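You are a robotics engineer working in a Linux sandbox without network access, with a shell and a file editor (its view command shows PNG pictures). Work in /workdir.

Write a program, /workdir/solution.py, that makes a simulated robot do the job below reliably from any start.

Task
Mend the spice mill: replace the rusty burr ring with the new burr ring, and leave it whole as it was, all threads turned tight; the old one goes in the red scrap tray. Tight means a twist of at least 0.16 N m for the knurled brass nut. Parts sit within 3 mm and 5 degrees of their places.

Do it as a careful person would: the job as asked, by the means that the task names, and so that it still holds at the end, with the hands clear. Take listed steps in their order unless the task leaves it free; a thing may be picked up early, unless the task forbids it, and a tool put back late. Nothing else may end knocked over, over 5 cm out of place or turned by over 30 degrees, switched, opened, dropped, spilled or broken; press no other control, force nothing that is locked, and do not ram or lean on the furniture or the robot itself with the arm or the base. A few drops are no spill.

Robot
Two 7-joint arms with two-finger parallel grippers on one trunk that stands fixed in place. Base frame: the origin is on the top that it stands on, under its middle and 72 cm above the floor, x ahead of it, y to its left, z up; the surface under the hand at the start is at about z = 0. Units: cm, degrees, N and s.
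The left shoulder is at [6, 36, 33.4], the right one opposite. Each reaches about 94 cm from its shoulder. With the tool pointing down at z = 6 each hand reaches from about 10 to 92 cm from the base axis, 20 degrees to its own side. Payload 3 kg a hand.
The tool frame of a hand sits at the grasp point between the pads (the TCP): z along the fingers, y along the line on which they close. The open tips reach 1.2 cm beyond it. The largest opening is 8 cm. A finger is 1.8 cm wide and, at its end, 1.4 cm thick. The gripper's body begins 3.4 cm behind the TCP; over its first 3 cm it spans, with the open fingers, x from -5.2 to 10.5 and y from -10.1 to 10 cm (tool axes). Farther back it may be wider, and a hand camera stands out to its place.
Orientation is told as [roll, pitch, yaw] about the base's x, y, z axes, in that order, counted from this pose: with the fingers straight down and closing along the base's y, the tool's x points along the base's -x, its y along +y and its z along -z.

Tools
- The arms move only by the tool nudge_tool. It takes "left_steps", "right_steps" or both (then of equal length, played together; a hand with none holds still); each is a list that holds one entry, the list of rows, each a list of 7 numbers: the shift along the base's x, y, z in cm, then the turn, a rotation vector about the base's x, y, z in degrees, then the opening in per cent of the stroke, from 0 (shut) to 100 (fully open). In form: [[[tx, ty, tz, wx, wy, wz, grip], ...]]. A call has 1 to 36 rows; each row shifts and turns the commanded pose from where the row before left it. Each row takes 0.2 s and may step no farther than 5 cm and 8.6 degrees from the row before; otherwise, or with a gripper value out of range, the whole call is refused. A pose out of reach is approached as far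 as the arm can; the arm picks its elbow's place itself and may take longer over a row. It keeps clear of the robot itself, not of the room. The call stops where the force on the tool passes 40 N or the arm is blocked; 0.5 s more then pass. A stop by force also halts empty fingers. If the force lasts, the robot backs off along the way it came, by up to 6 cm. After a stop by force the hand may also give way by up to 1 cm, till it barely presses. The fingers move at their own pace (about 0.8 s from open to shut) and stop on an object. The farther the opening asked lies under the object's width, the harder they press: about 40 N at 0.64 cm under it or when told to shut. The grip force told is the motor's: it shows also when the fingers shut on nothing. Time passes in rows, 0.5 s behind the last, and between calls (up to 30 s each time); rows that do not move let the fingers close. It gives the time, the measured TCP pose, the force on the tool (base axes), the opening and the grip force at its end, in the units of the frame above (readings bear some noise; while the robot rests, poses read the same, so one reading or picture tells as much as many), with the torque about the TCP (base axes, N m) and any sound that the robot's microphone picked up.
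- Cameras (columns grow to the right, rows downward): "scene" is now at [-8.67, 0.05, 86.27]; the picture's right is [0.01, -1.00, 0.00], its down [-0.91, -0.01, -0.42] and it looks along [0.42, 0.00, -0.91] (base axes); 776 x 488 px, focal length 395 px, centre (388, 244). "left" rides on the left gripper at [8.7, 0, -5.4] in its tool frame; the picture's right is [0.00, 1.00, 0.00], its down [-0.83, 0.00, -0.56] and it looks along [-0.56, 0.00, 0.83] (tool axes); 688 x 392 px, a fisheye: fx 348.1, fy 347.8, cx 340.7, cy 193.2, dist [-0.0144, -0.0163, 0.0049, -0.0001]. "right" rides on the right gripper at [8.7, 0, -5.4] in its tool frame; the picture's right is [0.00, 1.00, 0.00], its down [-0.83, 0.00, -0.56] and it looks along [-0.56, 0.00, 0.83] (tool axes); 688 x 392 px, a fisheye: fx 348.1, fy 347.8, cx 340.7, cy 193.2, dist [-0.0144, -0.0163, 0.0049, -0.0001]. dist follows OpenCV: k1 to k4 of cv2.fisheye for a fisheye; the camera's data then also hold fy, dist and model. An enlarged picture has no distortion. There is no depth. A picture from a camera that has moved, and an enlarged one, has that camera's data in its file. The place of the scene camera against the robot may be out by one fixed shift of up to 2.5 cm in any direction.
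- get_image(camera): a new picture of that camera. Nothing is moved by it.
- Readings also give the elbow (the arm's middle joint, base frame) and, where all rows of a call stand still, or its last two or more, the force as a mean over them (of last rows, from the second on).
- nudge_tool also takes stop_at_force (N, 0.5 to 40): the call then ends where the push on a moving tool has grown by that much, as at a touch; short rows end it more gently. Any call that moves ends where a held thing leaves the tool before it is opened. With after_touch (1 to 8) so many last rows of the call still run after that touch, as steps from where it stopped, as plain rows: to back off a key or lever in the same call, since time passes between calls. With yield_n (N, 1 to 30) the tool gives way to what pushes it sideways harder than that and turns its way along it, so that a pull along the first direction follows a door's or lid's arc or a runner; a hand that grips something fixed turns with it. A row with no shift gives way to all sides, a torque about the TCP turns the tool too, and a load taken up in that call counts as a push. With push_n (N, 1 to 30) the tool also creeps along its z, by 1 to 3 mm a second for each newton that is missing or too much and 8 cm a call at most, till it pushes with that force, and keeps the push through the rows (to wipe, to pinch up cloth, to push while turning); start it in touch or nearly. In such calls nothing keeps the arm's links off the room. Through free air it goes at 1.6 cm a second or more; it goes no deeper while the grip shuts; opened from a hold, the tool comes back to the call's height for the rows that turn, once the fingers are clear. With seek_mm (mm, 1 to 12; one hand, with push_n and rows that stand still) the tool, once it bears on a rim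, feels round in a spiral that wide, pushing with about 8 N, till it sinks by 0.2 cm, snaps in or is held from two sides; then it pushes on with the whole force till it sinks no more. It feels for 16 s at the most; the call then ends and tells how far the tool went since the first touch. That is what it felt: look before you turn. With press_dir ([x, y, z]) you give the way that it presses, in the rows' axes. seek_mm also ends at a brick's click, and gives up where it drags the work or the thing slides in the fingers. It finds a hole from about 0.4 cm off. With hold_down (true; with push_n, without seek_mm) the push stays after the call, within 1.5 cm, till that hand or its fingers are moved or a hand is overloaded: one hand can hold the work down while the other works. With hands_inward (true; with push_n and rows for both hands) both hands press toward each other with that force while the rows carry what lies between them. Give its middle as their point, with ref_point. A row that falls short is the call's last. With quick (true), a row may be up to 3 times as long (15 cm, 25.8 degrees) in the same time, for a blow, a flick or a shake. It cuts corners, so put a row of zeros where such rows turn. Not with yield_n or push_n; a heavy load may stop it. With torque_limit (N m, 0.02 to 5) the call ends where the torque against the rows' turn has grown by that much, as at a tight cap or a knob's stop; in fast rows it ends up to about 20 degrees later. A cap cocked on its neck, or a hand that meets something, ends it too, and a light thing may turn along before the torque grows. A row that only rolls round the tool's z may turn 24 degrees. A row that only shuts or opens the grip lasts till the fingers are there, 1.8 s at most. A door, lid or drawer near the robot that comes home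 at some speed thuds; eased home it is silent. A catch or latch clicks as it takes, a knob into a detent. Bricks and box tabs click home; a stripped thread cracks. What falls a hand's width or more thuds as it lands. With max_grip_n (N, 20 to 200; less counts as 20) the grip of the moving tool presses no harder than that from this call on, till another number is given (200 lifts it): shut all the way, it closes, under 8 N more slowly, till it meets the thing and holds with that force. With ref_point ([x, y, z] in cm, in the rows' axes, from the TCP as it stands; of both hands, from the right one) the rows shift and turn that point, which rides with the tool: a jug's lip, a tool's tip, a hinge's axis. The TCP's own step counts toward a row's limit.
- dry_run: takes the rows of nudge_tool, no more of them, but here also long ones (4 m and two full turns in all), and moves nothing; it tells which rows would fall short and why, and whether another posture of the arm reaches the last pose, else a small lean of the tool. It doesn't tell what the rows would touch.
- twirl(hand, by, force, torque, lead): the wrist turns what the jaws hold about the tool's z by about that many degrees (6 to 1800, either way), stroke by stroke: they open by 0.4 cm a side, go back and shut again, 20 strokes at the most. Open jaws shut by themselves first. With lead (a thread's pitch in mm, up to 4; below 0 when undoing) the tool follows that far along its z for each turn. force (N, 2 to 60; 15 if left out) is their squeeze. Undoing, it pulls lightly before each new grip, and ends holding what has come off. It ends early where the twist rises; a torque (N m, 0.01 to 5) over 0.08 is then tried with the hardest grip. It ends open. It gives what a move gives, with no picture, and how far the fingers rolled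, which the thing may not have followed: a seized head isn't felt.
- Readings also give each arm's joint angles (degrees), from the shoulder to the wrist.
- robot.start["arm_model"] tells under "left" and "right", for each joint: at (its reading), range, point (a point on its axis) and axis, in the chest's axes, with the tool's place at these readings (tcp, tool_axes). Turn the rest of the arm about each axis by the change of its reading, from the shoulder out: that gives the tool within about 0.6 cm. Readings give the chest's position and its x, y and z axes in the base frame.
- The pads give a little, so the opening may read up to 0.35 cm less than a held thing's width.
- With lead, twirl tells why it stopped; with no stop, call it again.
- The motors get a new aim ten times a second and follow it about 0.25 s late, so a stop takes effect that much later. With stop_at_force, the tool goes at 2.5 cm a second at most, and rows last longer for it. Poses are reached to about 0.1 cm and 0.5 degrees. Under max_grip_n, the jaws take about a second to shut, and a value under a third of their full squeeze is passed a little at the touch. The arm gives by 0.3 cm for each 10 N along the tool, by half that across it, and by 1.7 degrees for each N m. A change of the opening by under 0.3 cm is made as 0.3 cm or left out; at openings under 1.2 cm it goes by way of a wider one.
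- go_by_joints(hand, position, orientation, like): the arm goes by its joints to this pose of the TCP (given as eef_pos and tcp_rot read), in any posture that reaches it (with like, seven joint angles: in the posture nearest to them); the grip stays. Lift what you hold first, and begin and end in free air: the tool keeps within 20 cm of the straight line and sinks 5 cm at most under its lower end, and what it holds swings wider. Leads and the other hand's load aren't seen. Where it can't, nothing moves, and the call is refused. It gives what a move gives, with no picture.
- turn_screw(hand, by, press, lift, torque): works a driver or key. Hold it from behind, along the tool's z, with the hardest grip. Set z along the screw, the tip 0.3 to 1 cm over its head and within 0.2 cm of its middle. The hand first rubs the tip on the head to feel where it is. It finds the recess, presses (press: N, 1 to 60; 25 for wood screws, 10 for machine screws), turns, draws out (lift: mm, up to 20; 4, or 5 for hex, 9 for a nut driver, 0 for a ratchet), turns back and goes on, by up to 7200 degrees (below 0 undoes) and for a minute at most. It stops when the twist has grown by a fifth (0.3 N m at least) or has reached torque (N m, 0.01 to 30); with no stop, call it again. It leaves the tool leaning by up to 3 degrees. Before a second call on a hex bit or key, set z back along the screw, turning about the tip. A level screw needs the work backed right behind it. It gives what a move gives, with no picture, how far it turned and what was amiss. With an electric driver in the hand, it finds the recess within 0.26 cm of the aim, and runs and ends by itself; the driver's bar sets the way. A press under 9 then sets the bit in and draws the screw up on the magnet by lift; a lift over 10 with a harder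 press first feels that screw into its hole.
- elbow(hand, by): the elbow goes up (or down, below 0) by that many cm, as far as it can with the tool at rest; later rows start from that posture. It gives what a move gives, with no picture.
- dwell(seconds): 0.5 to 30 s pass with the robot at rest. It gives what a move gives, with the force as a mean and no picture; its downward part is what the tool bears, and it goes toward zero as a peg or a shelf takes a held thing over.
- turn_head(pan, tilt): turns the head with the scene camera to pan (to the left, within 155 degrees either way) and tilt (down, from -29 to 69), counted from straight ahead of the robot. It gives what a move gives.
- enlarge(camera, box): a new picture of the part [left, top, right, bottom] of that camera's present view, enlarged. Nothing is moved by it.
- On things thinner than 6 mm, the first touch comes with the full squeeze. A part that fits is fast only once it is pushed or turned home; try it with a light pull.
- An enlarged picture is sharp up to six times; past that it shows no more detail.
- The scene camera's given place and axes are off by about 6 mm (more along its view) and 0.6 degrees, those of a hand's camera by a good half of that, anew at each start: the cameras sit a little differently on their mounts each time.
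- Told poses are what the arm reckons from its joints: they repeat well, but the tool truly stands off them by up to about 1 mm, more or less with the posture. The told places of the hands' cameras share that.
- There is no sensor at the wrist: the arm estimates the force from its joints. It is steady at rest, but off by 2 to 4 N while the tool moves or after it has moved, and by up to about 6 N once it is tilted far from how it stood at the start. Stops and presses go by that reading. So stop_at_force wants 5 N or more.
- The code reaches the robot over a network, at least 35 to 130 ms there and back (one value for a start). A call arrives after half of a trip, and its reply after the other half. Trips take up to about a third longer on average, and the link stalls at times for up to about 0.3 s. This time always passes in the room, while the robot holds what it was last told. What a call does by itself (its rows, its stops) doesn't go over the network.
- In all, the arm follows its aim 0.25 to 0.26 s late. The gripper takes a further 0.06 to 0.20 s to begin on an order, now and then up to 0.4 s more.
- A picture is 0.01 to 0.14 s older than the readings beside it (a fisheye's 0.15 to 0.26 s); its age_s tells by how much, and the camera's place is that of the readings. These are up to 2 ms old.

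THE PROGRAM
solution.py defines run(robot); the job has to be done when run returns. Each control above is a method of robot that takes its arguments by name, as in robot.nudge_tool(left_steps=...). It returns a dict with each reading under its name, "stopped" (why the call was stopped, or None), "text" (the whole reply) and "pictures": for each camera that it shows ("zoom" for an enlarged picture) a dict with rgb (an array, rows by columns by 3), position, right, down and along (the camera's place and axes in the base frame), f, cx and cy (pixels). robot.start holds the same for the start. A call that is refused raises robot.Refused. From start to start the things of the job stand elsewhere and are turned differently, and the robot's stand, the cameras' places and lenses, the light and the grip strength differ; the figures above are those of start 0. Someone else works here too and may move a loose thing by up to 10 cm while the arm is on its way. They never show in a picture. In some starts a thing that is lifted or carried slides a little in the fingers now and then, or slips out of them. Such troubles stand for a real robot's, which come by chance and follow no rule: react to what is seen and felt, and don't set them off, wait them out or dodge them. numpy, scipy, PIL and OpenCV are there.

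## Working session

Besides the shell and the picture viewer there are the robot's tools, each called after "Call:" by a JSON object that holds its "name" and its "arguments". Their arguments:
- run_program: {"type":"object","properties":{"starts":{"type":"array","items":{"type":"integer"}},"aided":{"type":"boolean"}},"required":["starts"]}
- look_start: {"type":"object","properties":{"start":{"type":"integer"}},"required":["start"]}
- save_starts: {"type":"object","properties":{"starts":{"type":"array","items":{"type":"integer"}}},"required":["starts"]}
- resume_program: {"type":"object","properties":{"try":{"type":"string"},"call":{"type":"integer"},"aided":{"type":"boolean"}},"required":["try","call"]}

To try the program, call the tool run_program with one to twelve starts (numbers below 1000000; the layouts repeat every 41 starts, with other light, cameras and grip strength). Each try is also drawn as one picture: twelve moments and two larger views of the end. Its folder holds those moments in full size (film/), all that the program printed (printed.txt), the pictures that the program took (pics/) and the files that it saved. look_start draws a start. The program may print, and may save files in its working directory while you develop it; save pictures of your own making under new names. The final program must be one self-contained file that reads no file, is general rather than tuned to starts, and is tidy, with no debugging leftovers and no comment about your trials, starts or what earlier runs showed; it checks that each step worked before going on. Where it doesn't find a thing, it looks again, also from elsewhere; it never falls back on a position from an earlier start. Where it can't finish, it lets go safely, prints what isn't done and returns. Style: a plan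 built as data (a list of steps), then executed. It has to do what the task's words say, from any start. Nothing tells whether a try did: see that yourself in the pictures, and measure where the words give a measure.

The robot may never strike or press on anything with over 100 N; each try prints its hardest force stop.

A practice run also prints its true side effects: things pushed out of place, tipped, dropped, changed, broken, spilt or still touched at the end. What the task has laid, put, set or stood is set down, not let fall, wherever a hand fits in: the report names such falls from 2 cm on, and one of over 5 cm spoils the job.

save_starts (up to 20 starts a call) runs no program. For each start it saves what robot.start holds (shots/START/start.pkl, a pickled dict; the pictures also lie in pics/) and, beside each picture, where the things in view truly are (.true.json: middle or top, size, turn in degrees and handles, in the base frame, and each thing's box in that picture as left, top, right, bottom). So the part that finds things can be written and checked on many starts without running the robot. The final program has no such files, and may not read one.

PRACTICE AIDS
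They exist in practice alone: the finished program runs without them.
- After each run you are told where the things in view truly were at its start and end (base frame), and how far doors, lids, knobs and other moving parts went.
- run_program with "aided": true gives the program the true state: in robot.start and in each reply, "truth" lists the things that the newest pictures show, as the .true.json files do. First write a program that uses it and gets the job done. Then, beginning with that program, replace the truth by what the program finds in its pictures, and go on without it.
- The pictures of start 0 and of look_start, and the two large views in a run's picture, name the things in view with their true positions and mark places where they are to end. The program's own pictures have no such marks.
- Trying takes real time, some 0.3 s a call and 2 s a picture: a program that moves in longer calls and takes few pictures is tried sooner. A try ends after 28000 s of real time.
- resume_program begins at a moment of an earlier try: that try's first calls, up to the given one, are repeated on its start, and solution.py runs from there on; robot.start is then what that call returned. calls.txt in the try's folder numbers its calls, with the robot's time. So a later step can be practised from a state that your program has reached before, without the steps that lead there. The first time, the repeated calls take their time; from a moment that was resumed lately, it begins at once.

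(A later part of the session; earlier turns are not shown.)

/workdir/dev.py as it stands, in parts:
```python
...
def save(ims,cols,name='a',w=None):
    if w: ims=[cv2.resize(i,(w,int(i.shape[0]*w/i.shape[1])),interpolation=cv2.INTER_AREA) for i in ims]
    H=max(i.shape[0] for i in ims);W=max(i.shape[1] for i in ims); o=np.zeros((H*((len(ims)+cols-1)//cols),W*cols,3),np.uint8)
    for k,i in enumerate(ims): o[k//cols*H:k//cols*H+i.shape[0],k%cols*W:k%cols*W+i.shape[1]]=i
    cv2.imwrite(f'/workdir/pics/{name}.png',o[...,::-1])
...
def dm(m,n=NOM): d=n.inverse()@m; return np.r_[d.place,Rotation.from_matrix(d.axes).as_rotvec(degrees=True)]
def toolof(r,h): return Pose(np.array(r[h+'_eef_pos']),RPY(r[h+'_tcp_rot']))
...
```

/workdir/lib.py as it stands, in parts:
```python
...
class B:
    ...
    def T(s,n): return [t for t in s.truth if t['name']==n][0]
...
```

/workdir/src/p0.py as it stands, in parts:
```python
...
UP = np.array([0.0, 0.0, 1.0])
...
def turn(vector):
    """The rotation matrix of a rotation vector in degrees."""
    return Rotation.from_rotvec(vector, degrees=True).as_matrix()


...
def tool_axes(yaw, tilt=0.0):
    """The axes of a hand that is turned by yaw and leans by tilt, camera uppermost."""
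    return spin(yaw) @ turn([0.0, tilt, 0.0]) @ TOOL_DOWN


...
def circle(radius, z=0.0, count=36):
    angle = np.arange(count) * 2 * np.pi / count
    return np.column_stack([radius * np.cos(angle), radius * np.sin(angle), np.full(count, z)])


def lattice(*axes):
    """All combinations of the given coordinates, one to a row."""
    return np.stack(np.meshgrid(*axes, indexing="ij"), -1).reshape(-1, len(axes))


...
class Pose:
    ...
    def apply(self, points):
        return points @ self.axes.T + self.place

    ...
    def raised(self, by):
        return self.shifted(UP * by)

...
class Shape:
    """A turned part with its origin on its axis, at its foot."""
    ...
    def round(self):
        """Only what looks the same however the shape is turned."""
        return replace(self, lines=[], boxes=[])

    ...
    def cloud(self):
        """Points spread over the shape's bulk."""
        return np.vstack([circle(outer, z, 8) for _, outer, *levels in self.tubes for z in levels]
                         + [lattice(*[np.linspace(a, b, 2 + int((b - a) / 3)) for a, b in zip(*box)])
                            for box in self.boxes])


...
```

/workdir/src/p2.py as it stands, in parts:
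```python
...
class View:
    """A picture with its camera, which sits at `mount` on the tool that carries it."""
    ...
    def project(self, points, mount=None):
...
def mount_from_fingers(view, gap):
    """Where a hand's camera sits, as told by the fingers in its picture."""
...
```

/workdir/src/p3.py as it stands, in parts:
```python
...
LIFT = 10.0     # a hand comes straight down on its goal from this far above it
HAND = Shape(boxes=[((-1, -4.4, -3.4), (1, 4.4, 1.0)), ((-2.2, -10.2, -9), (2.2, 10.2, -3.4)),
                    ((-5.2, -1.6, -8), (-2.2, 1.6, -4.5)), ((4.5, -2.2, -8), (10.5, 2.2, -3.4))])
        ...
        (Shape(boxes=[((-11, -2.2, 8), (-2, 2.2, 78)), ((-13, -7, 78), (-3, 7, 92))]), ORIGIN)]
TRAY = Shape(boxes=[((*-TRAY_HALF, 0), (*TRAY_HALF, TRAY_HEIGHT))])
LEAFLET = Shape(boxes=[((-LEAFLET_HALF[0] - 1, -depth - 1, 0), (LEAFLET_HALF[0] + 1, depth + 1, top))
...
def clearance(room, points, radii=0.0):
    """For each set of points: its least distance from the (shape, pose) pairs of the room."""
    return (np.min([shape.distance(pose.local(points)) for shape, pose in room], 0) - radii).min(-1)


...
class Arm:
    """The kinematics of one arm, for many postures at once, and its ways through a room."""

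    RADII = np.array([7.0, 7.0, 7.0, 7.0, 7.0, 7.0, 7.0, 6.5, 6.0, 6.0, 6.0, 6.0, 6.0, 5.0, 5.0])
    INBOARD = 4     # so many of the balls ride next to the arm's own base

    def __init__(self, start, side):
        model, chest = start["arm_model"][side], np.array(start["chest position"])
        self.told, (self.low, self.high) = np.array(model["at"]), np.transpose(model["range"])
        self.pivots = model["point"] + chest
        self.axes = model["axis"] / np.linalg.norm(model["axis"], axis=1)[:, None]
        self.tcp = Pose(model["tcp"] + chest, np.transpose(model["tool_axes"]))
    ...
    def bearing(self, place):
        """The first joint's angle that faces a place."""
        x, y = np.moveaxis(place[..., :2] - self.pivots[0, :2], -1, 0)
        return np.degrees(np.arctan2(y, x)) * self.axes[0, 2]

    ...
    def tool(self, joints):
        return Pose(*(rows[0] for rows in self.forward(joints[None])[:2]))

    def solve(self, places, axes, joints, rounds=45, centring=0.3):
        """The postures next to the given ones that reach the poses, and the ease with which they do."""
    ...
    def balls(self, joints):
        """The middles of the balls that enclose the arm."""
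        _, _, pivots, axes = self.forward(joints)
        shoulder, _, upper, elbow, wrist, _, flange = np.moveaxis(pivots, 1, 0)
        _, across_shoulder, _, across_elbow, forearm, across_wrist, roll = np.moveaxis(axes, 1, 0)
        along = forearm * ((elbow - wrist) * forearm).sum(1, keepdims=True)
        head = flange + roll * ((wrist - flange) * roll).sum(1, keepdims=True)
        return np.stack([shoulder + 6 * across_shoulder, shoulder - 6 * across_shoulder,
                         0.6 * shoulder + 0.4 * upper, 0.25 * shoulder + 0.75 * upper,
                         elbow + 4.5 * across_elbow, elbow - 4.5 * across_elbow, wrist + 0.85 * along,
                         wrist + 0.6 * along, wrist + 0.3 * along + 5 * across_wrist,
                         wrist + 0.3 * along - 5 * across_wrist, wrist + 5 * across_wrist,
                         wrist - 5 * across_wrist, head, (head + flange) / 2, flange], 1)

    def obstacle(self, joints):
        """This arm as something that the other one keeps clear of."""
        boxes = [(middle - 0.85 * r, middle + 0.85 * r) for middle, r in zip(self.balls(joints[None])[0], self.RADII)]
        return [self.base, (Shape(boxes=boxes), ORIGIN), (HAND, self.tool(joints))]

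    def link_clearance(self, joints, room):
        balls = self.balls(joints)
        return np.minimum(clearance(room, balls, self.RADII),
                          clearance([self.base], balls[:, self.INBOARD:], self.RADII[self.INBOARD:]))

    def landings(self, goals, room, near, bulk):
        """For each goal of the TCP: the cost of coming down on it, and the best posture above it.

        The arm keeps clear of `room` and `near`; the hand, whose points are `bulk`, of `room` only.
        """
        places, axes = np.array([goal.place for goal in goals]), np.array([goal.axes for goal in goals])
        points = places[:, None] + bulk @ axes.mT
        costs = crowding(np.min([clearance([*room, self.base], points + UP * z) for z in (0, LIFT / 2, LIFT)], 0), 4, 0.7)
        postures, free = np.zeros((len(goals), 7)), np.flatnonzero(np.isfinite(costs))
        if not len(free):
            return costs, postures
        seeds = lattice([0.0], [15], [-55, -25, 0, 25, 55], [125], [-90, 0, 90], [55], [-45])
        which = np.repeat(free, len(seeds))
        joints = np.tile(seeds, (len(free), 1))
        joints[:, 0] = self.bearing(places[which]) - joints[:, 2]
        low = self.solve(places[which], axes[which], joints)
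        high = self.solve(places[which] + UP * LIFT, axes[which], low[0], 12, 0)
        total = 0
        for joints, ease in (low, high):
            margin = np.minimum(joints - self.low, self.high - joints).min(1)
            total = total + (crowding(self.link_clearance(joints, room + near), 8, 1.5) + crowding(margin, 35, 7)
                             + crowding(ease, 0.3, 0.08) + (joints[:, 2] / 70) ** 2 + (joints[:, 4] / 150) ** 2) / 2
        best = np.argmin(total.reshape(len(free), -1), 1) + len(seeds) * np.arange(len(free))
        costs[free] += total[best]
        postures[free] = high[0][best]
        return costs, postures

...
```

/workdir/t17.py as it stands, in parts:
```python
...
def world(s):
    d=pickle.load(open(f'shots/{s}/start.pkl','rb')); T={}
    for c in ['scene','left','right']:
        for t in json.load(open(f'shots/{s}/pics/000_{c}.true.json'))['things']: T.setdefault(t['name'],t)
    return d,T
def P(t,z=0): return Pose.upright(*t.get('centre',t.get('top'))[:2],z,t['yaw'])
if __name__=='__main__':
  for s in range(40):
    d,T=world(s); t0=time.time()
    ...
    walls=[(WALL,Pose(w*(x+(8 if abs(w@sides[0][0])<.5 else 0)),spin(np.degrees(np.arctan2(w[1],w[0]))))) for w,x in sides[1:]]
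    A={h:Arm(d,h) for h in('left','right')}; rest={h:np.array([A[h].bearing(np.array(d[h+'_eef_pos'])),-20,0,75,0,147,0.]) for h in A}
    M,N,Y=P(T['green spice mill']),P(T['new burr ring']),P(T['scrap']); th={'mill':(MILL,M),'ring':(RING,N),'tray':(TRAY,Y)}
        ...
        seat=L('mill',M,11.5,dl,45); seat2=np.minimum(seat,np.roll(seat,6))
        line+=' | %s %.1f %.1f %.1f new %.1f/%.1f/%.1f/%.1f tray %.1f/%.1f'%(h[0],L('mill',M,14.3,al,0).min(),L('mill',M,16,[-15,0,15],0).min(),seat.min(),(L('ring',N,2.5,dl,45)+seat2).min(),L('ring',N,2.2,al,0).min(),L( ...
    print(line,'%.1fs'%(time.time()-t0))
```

Call:
{"name": "run_program", "arguments": {"starts": [9], "aided": true}}

```text
start 9: the program ran to its end; ended at 33 s after 24 calls; force stops 0; side effects: none; picture: runs/018_start9/film.png
truly, at the start (base frame, cm): green spice mill middle [35.4, 32.3, 8.6], turned -59.0 degrees; new burr ring middle [22.1, 19.2, 1.1], turned -22.0 degrees; brass hopper middle [35.4, 32.3, 11.7], turned -59.0 degrees; steel crank middle [37.3, 29.1, 16.7], turned -59.0 degrees; knurled brass nut middle [35.4, 32.3, 17.1], turned -59.0 degrees; rusty burr ring middle [35.4, 32.3, 10.1], turned -59.0 degrees; scrap top [17.8, -7.1, 0.4], turned 72.0 degrees; leaflet middle [57.3, 21.3, 13.3], turned -96.0 degrees
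truly, at the end (base frame, cm): green spice mill middle [35.4, 32.3, 8.6], turned -59.0 degrees; new burr ring middle [22.1, 19.2, 1.1], turned -22.0 degrees; brass hopper middle [35.4, 32.3, 11.7], turned -59.0 degrees; steel crank middle [37.3, 29.1, 16.7], turned -59.0 degrees; knurled brass nut middle [35.4, 32.3, 17.1], turned -59.0 degrees; rusty burr ring middle [35.4, 32.3, 10.1], turned -59.0 degrees; scrap top [17.8, -7.1, 0.4], turned 72.0 degrees; leaflet middle [57.3, 21.3, 13.3], turned -96.0 degrees; red scrap tray middle [17.8, -7.1, 1.3], turned 72.0 degrees
```

```bash
cd /workdir && cat runs/018_start9/printed.txt; cat > t20.py <<'E'
exec(open('dev.py').read())
st,out=pickle.load(open('runs/018_start9/looks.pkl','rb'))
mt={}
for c,s,r in out:
    if c!='scene' and c not in mt: mt[c]=mount_from_fingers(View(s,toolof(r,c)),r[c+'_finger_gap']); print(c,dm(mt[c]))
V=[View(s) if c=='scene' else View(s,toolof(r,c),mt[c]) for c,s,r in out]
if __name__=='__main__':
    save([(255*(v.rgb/255.)**.6).astype(np.uint8) for v in V],2)
E
python t20.py
```

```text
right [ 0.319  0.055  0.08   0.038  0.002 -0.025]
left [ 0.263 -0.164  0.556  0.137  0.001 -0.028]
```

View /workdir/pics/a.png

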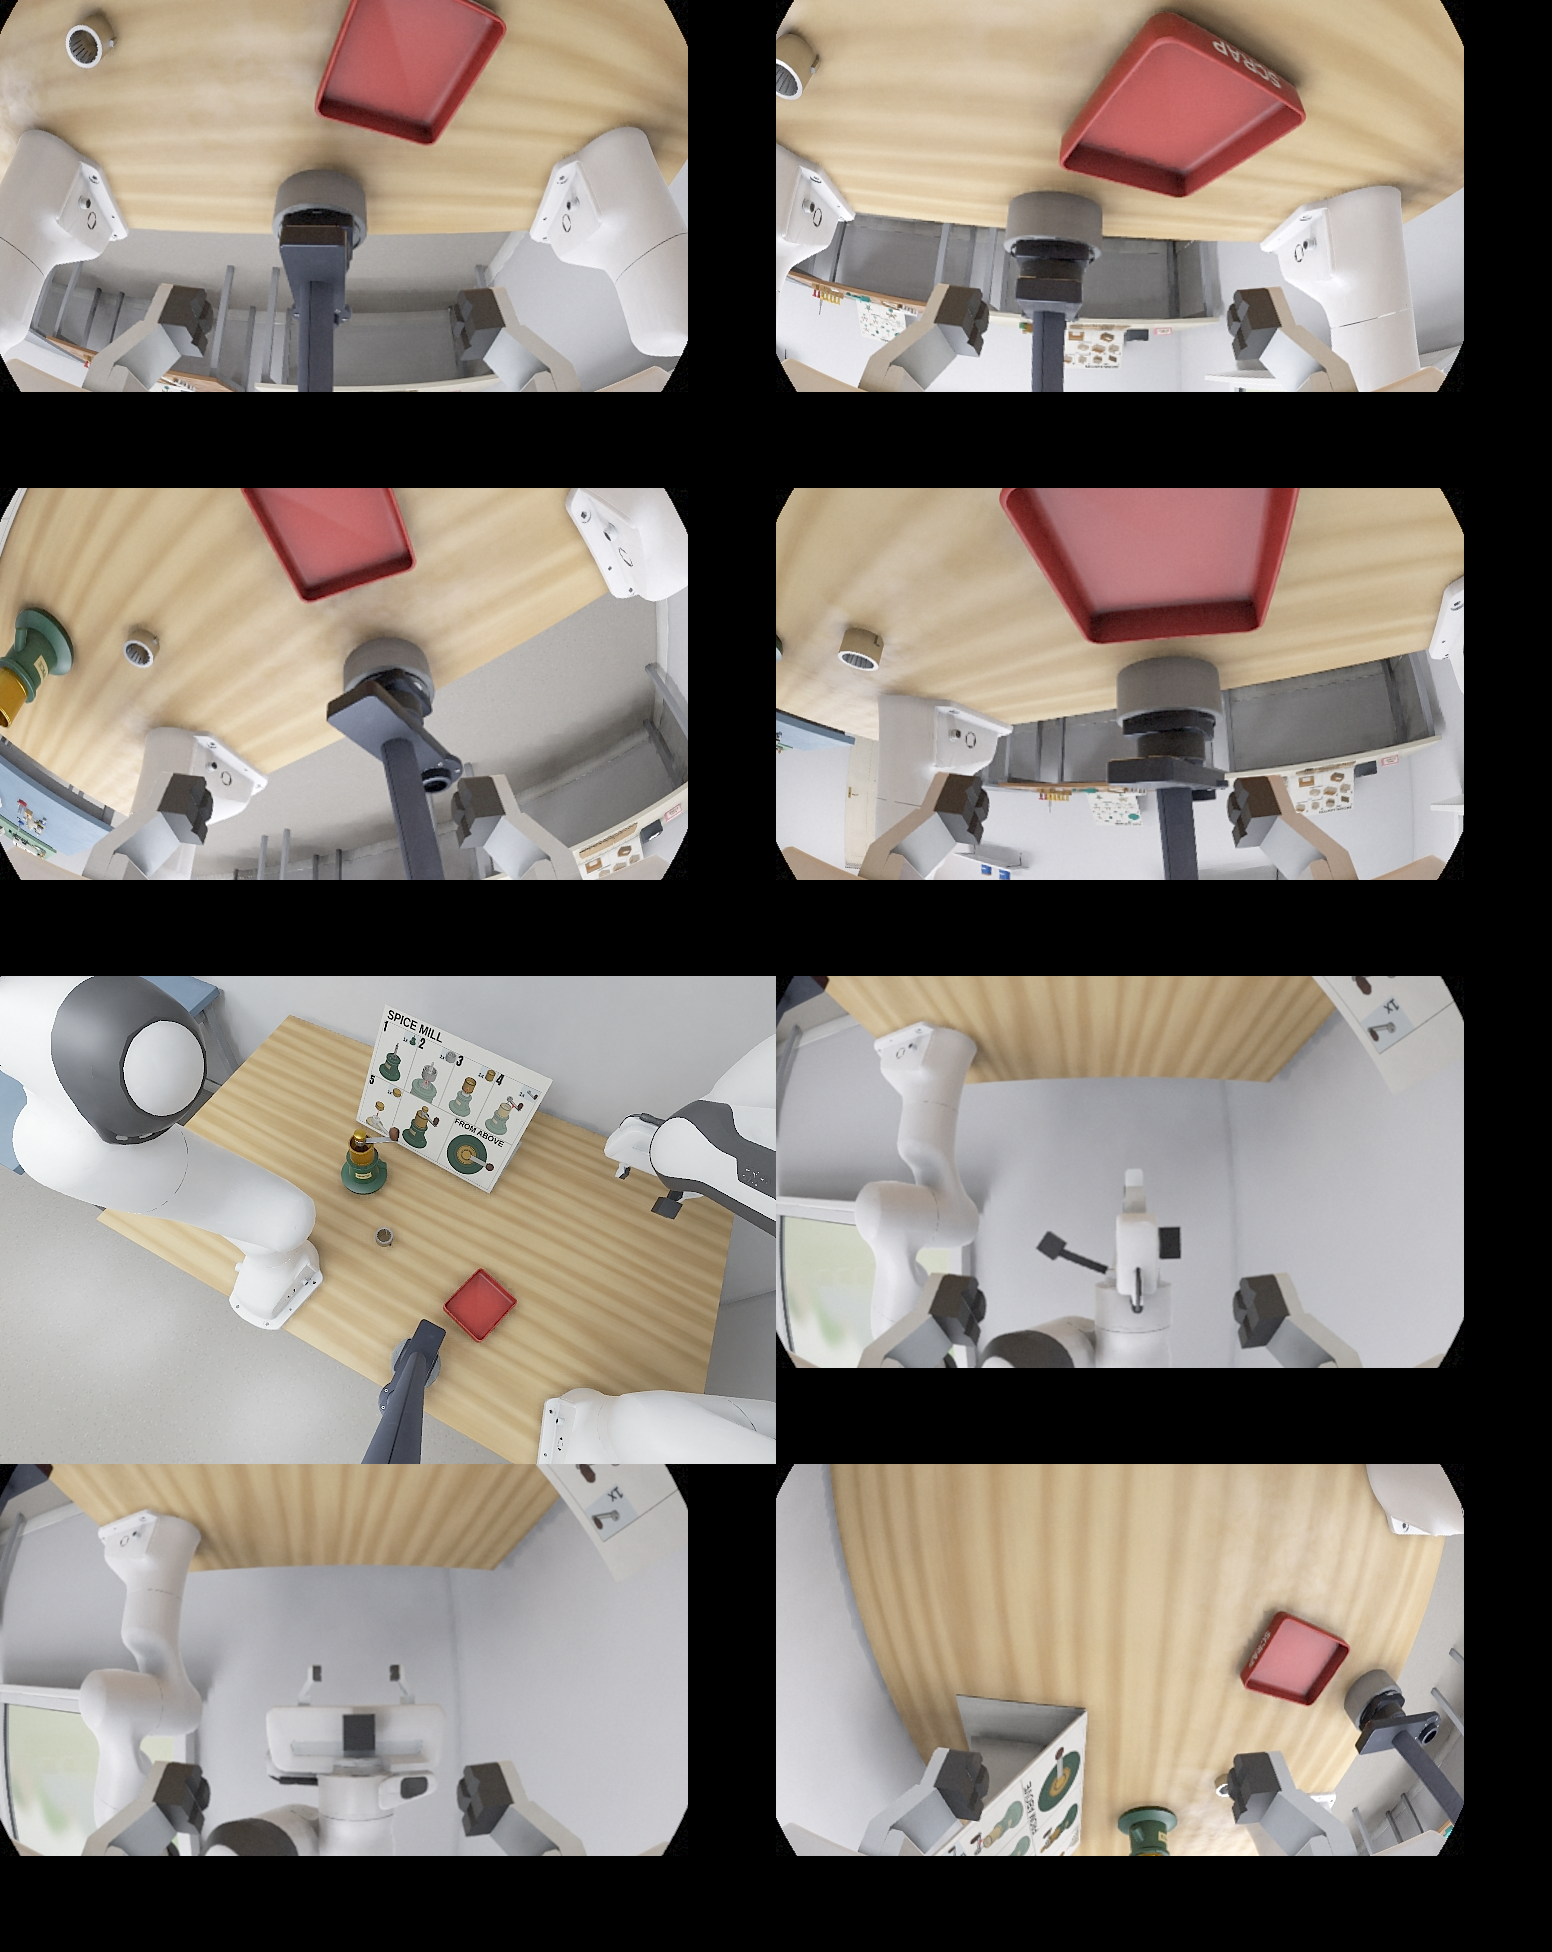

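```bash
cd /workdir && cat > t21.py <<'E'
exec(open('t20.py').read().split("if __name__")[0])
from scipy.optimize import least_squares
def tri(obs):
    r=least_squares(lambda p:np.concatenate([V[i].project(p)-u for i,u in obs]),[5,0,10.]); return r.x.round(2),np.abs(r.fun).max().round(1)
print('top left',tri([(0,(281,246)),(1,(1015-776,298)),(2,(329,720-488))]))
print('top right',tri([(0,(346,246)),(1,(1083-776,299)),(2,(368,697-488))]))
print('low left',tri([(0,(282,226)),(1,(1017-776,279)),(2,(329,705-488))]))
print('low right',tri([(0,(347,226)),(1,(1082-776,279)),(2,(368,682-488))]))
def wire(shape):
    L=[]
    for _,r,z0,z1 in shape.tubes:
        for z in(z0,z1): c=circle(r,z); L+=list(zip(c,np.roll(c,1,0)))
    for lo,hi in shape.boxes:
        C=lattice(*zip(lo,hi))
        L+=[(a+(b-a)*t,a+(b-a)*(t+.125)) for a in C for b in C if (a!=b).sum()==1 for t in np.arange(4)/8]
    return np.array(L,float)
def show(v,items,c,h,up,balls=()):
    u=v.project(np.array(c,float)); x0,y0=np.clip(u-h,0,v.size-2*h).astype(int)
    im=cv2.resize((255*(v.rgb[y0:y0+2*h,x0:x0+2*h]/255.)**.6).astype(np.uint8),None,fx=up,fy=up,interpolation=cv2.INTER_CUBIC)
    f=lambda P:((v.project(P)-[x0,y0]+.5)*up).astype(int)
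    for sh,p in items:
        for a,b in f(p.apply(wire(sh))): cv2.line(im,tuple(a.tolist()),tuple(b.tolist()),(0,255,255),1)
    for m,r in balls:
        d=(m-v.eye)/np.linalg.norm(m-v.eye); e1=np.cross(d,[.1,.2,1]); e1/=np.linalg.norm(e1); cv2.polylines(im,[f(m+circle(r)@np.array([e1,np.cross(d,e1),d])).astype(np.int32)],True,(255,0,255),1)
    return im
M2=[(Shape(tubes=[(0,4.5,0,4.5),(0,3.9,4.5,7)],boxes=[((-3,-2.5,9),(7.2,2.5,11)),((-9.5,-3,9),(-3,3,12))]),ORIGIN),(Shape(boxes=[((-1.5,-1.5,0),(1.5,1.5,75))]),Pose(np.array([0,0,11.]),turn([0,-7,0])))]
ims=[show(V[i],M2,(0,0,9),130,2) for i in (0,1,2,3,7,4)]
A={h:Arm(st,h) for h in('left','right')}
for i in (5,6):
    r=out[i][2]; q=np.array(r['right_joint angles']); T=toolof(r,'right'); ims.append(show(V[i],[(HAND,T),A['right'].base],T.place+[-10,0,0],195,520/390,zip(A['right'].balls(q[None])[0],Arm.RADII)))
r=out[4][2]; ims.append(show(V[4],[A['left'].base,A['right'].base],(10,30,20),195,520/390,zip(A['left'].balls(np.array([r['left_joint angles']]))[0],Arm.RADII)))
save(ims,3)
E
python t21.py
```

```text
right [ 0.319  0.055  0.08   0.038  0.002 -0.025]
left [ 0.263 -0.164  0.556  0.137  0.001 -0.028]
top left (array([ 6.73,  2.5 , 10.64]), np.float64(1.1))
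top right (array([ 7.27, -2.49, 10.8 ]), np.float64(4.5))
low left (array([7.  , 2.46, 9.07]), np.float64(1.8))
low right (array([ 7.27, -2.5 ,  9.09]), np.float64(4.5))
```

View /workdir/pics/a.png

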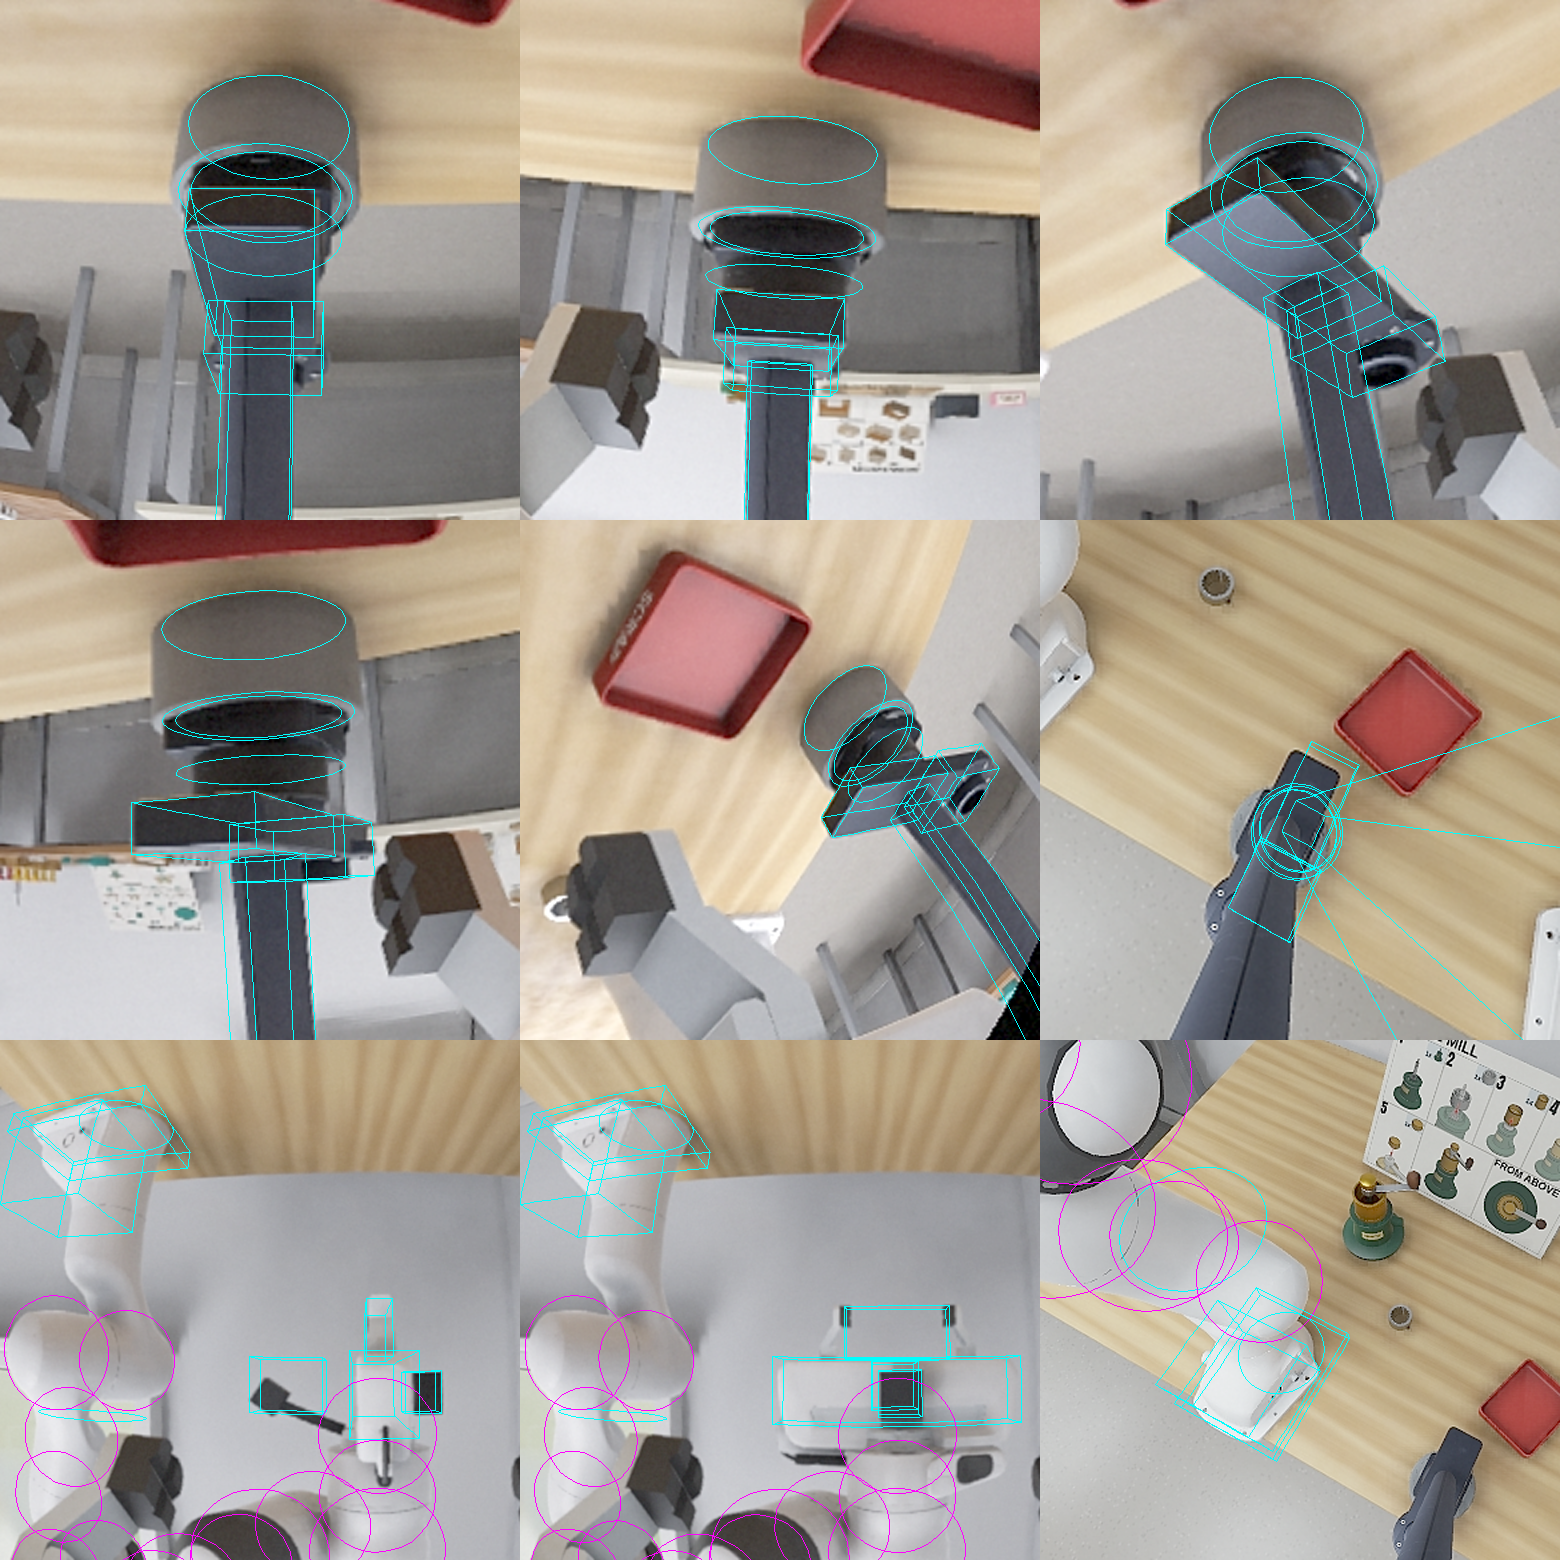

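```bash
cd /workdir && python - <<'E'
s=open('src/p3.py').read()
a=s.index('HAND = Shape'); b=s.index('TRAY = Shape')
s=s[:a]+'''HAND = Shape(tubes=[(0, 4.5, -14, -9.5)],
             boxes=[((-1, -4.8, -3.4), (1, 4.8, 1.0)), ((-2, -10.2, -10), (2, 10.2, -3.4)),
                    ((-2, -8.5, -13), (2, 8.5, -11)), ((-5.2, -1.6, -8), (-3.2, 1.6, -4.5)),
                    ((4.5, -0.5, -8.7), (6.5, 0.5, -6.7)), ((7.6, -1.5, -7.8), (10.6, 1.5, -4.7))])
ORIGIN = Pose(np.zeros(3))
TABLE = Shape(boxes=[((-300, -300, -5), (300, 300, 0))]), ORIGIN
WALL = Shape(boxes=[((0, -300, 0), (50, 300, 200))])
ARM_BASE = Shape(tubes=[(0, 6.5, 0, 39)], boxes=[((-15.5, -9.5, 0), (3, 9.5, 2)), ((-15, -7, 0), (0, 7, 14))])
MAST = [(Shape(tubes=[(0, 4.7, 0, 5), (0, 4, 5, 9)],
               boxes=[((-3, -2.5, 9), (7.2, 2.5, 11)), ((-10, -3.2, 9), (-3, 3.2, 12.5))]), ORIGIN),
        (Shape(tubes=[(0, 2.2, 0, 70), (0, 8, 70, 82)]), Pose(UP * 11, turn([0, -7, 0])))]
'''+s[b:]
s=s.replace("RADII = np.array([7.0, 7.0, 7.0, 7.0, 7.0, 7.0, 7.0, 6.5, 6.0, 6.0, 6.0, 6.0, 6.0, 5.0, 5.0])","RADII = np.array([7.0, 7.0, 6.5, 6.5, 7.0, 7.0, 6.5, 6.5, 6.0, 6.0, 6.0, 6.0, 5.5, 5.0])")
s=s.replace("head, (head + flange) / 2, flange], 1)","head, (head + flange) / 2], 1)")
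s=s.replace('''        boxes = [(middle - 0.85 * r, middle + 0.85 * r) for middle, r in zip(self.balls(joints[None])[0], self.RADII)]
        return [self.base, (Shape(boxes=boxes), ORIGIN), (HAND, self.tool(joints))]''','''        drums = [(Shape(tubes=[(0, r, -r, r)]), Pose(middle)) for middle, r in zip(self.balls(joints[None])[0], self.RADII)]
        return [self.base, *drums, (HAND, self.tool(joints))]''')
open('src/p3.py','w').write(s)
s=open('src/p0.py').read()
s=s.replace("2 + int((b - a) / 3))","2 + int((b - a) / 2.3))").replace("circle(outer, z, 8)","circle(outer, z, 12)")
open('src/p0.py','w').write(s)
s=open('t17.py').read()
a=s.index("        line+=' |"); b=s.index("    print(line")
s=s[:a]+"""        line+=' | %s %.1f %.1f %.1f new %.1f  '%(h[0],L('mill',M,14.3,al,0).min(),L('mill',M,16,[-25,-12,0,12,25],0).min(),seat.min(),(L('ring',N,2.5,dl,45)+seat2).min())+'/'.join('%.1f'%L('ring',N,2.4,range(0,360,15),t).min() for t in(-20,0,22,45))+' tray %.1f'%L('tray',Y,2.9,al,45).min()
"""+s[b:]
s=s.replace("for s in range(40):","for s in map(int,sys.argv[1:]):")
open('t17.py','w').write(s)
E
python t17.py 1 5 8 14 15 16 17 19 22 25 27 30 33 36 37
```

```text
 1 | l inf inf 0.3 new inf  inf/inf/inf/inf tray 0.1 | r 0.0 0.0 0.2 new inf  4.0/inf/inf/inf tray 1.0 1.2s
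 5 | l inf inf 0.6 new inf  inf/inf/inf/inf tray 0.0 | r 0.2 0.8 0.1 new inf  inf/inf/inf/inf tray 0.2 1.3s
 8 | l 0.1 0.1 0.3 new inf  inf/inf/inf/3.5 tray inf | r 3.5 3.2 0.2 new inf  inf/inf/inf/inf tray 1.0 1.6s
14 | l 1.7 1.6 0.7 new 6.4  inf/inf/inf/5.1 tray 0.5 | r 0.0 0.2 0.3 new inf  2.0/inf/2.7/1.9 tray 3.1 1.5s
15 | l 0.3 0.2 0.1 new 2.1  0.8/inf/2.9/0.5 tray 0.3 | r inf inf 3.2 new inf  inf/inf/inf/inf tray 0.6 1.4s
16 | l 0.0 0.0 1.0 new inf  3.2/1.8/4.0/inf tray inf | r inf inf inf new inf  inf/inf/inf/2.0 tray 1.2 2.0s
17 | l 0.0 0.0 0.1 new inf  inf/inf/inf/2.0 tray inf | r inf inf 0.5 new 1.3  2.7/inf/2.0/0.7 tray 0.7 2.1s
19 | l 0.1 0.1 0.3 new inf  3.3/inf/4.8/inf tray inf | r 3.5 inf 0.5 new inf  inf/inf/inf/5.6 tray 0.0 1.6s
22 | l 0.2 0.2 0.3 new inf  1.8/3.7/inf/inf tray inf | r 3.6 3.4 0.5 new inf  5.2/inf/inf/inf tray 0.0 1.1s
25 | l 2.8 4.7 0.2 new 3.8  0.3/0.1/0.5/0.9 tray 1.1 | r inf inf 5.2 new 7.4  1.6/inf/1.9/0.3 tray 0.5 1.4s
27 | l 0.7 0.7 0.1 new inf  1.2/0.3/1.5/inf tray inf | r inf inf 1.8 new inf  4.3/3.2/3.7/inf tray 0.8 1.0s
30 | l 1.8 3.7 0.5 new 2.5  1.3/0.6/0.2/0.7 tray inf | r inf inf 1.6 new 3.8  1.8/0.6/1.7/1.3 tray 0.0 1.3s
33 | l 0.0 0.0 0.2 new inf  1.2/2.2/1.2/inf tray inf | r inf inf 0.7 new 11.7  inf/inf/inf/5.0 tray 0.3 1.5s
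36 | l 1.0 1.5 0.4 new inf  2.6/1.2/0.6/2.8 tray inf | r inf inf 2.5 new 5.4  1.8/2.1/2.0/1.0 tray 0.4 1.3s
37 | l 0.3 0.3 0.1 new inf  1.8/inf/inf/2.8 tray inf | r inf inf 0.7 new inf  5.4/inf/inf/inf tray 0.0 1.1s
```

```bash
cd /workdir && cat > t22.py <<'E'
exec(open('t17.py').read().split("if __name__")[0])
s=int(sys.argv[1]); d,T=world(s)
A={h:Arm(d,h) for h in('left','right')}; rest={h:np.array([A[h].bearing(np.array(d[h+'_eef_pos'])),-20,0,75,0,147,0.]) for h in A}
M,N,Y=P(T['green spice mill']),P(T['new burr ring']),P(T['scrap']); H=HAND.cloud(); print(len(H)); rng=np.random.default_rng(0)
for h,o in(('left','right'),('right','left')):
    a=A[h]; room=MAST+[(MILL,M),(TRAY,Y)]+A[o].obstacle(rest[o])
    for tilt in(-25,-12,0,12,25,45,60):
        res=[]
        for yaw in range(0,360,15):
            g=N@Pose(UP*2.4,tool_axes(yaw,tilt)); hc=min(clearance(room+[a.base],g.raised(z).apply(H)) for z in(0,5,10))
            if hc<.3: continue
            n=150; q=rng.uniform(a.low,a.high,(n,7))*.6; q[:,3]=130
            q,e=a.solve(np.tile(g.place,(n,1)),np.tile(g.axes,(n,1,1)),q,60); q2,e2=a.solve(np.tile(g.place+UP*10,(n,1)),np.tile(g.axes,(n,1,1)),q,15,0)
            m=np.minimum(q-a.low,a.high-q).min(1); m2=np.minimum(q2-a.low,a.high-q2).min(1); c=np.minimum(a.link_clearance(q,room+[TABLE]),a.link_clearance(q2,room))
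            sc=np.minimum(np.minimum(m,m2)/7,np.minimum(c/1.5,np.minimum(e,e2)/.08)); i=np.argmax(sc)
            if sc[i]>.3: res.append((round(min(sc[i],hc/.7),2),round(g.yaw),round(hc,1),q[i].round().tolist(),round(m[i]),round(m2[i]),round(c[i],1),round(min(e[i],e2[i]),2)))
        print(h,tilt,*[str(r).replace('np.float64','') for r in sorted(res)[::-1][:2]])
E
python t22.py 5
```

```text
287
left -25 ((0.76), -124, (2.2), [-4.0, -26.0, 121.0, 168.0, 141.0, 36.0, -140.0], 6, 5, (2.0), (0.14)) ((0.45), -79, (2.3), [-120.0, -15.0, -147.0, 165.0, -149.0, 25.0, -200.0], 9, 7, (0.7), (0.13))
left -12 ((1.09), -94, (1.3), [7.0, -34.0, 124.0, 164.0, 126.0, 24.0, -82.0], 10, 8, (2.3), (0.12)) ((0.99), -109, (1.1), [10.0, -36.0, 121.0, 166.0, 124.0, 30.0, -95.0], 8, 7, (1.6), (0.15))
left 0
left 12
left 25
left 45
left 60 ((0.53), 131, (0.8), [-139.0, 84.0, -60.0, 154.0, -112.0, -18.0, 54.0], 15, 10, (0.8), (0.17))
right -25 ((1.3), -94, (2.7), [36.0, 55.0, 58.0, 122.0, -48.0, 65.0, -139.0], 44, 49, (1.9), (0.44)) ((1.22), -124, (2.2), [32.0, 51.0, 55.0, 127.0, -38.0, 51.0, -120.0], 47, 44, (1.8), (0.44))
right -12
right 0
right 12
right 25
right 45 ((0.3), 116, (1.9), [-24.0, -69.0, 120.0, 107.0, 39.0, 86.0, -45.0], 30, 37, (0.5), (0.45))
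right 60 ((0.53), 131, (0.8), [73.0, 58.0, 37.0, 97.0, -45.0, 103.0, 3.0], 41, 53, (0.8), (0.42))
```

```bash
cd /workdir && python - <<'E'
s=open('src/p3.py').read()
s=s.replace("lattice([0.0], [15], [-55, -25, 0, 25, 55], [125], [-90, 0, 90], [55], [-45])","lattice([0], [40], np.linspace(-90, 90, 11), [125], [-90, 0, 90], [55], [-45])")
open('src/p3.py','w').write(s)
E
sed -i 's/(-20,0,22,45)/(-28,-14,0,22,45)/' t17.py; python t17.py 1 5 8 14 15 16 17 19 22 25 30 33 37
```

```text
 1 | l inf inf 0.3 new inf  inf/inf/inf/inf/inf tray 0.1 | r 0.0 0.0 0.2 new inf  3.2/3.8/inf/inf/inf tray 1.0 1.5s
 5 | l inf inf 0.7 new inf  inf/inf/inf/inf/inf tray 0.0 | r 0.2 0.8 0.1 new inf  3.4/inf/inf/inf/inf tray 0.2 1.7s
 8 | l 0.1 0.1 0.3 new inf  3.2/inf/inf/inf/3.5 tray inf | r 3.4 3.2 0.2 new inf  inf/inf/inf/inf/inf tray 0.9 2.2s
14 | l 1.7 1.6 0.7 new 5.8  inf/inf/inf/inf/5.2 tray 0.5 | r 0.0 0.2 0.3 new 4.9  2.0/2.4/inf/2.6/1.9 tray 3.1 2.6s
15 | l 0.3 0.2 0.1 new 2.1  1.0/1.1/inf/2.7/0.5 tray 0.4 | r inf inf 3.2 new inf  inf/inf/inf/inf/inf tray 0.6 2.4s
16 | l 0.0 0.0 1.0 new inf  3.6/2.2/1.8/3.3/inf tray inf | r inf inf inf new inf  5.1/inf/inf/inf/1.9 tray 1.3 4.3s
17 | l 0.0 0.0 0.1 new inf  inf/inf/inf/inf/2.1 tray inf | r inf inf 0.5 new 1.2  2.0/3.5/5.0/2.0/0.7 tray 0.7 5.0s
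19 | l 0.1 0.1 0.3 new inf  4.4/5.9/inf/3.1/inf tray inf | r 3.5 5.4 0.5 new 6.1  inf/inf/inf/inf/5.5 tray 0.0 3.3s
22 | l 0.2 0.2 0.3 new inf  2.0/1.9/3.6/inf/inf tray inf | r 3.6 3.4 0.5 new inf  5.0/5.3/inf/inf/inf tray 0.0 2.4s
25 | l 2.8 4.6 0.2 new 3.8  0.5/0.2/0.1/0.5/0.9 tray 1.1 | r inf inf 5.1 new 7.3  0.7/2.4/inf/1.9/0.3 tray 0.5 2.8s
30 | l 1.8 3.7 0.5 new 2.5  2.3/0.7/0.6/0.2/0.7 tray inf | r inf inf 1.6 new 3.8  1.4/1.9/0.6/1.7/1.3 tray 0.0 2.6s
33 | l 0.0 0.0 0.2 new inf  1.2/1.5/2.2/1.2/inf tray inf | r inf inf 0.7 new 12.0  inf/inf/inf/inf/5.0 tray 0.3 3.4s
37 | l 0.3 0.3 0.1 new inf  2.2/1.9/inf/inf/2.8 tray inf | r inf inf 0.7 new inf  5.1/4.6/inf/inf/inf tray 0.0 2.1s
```

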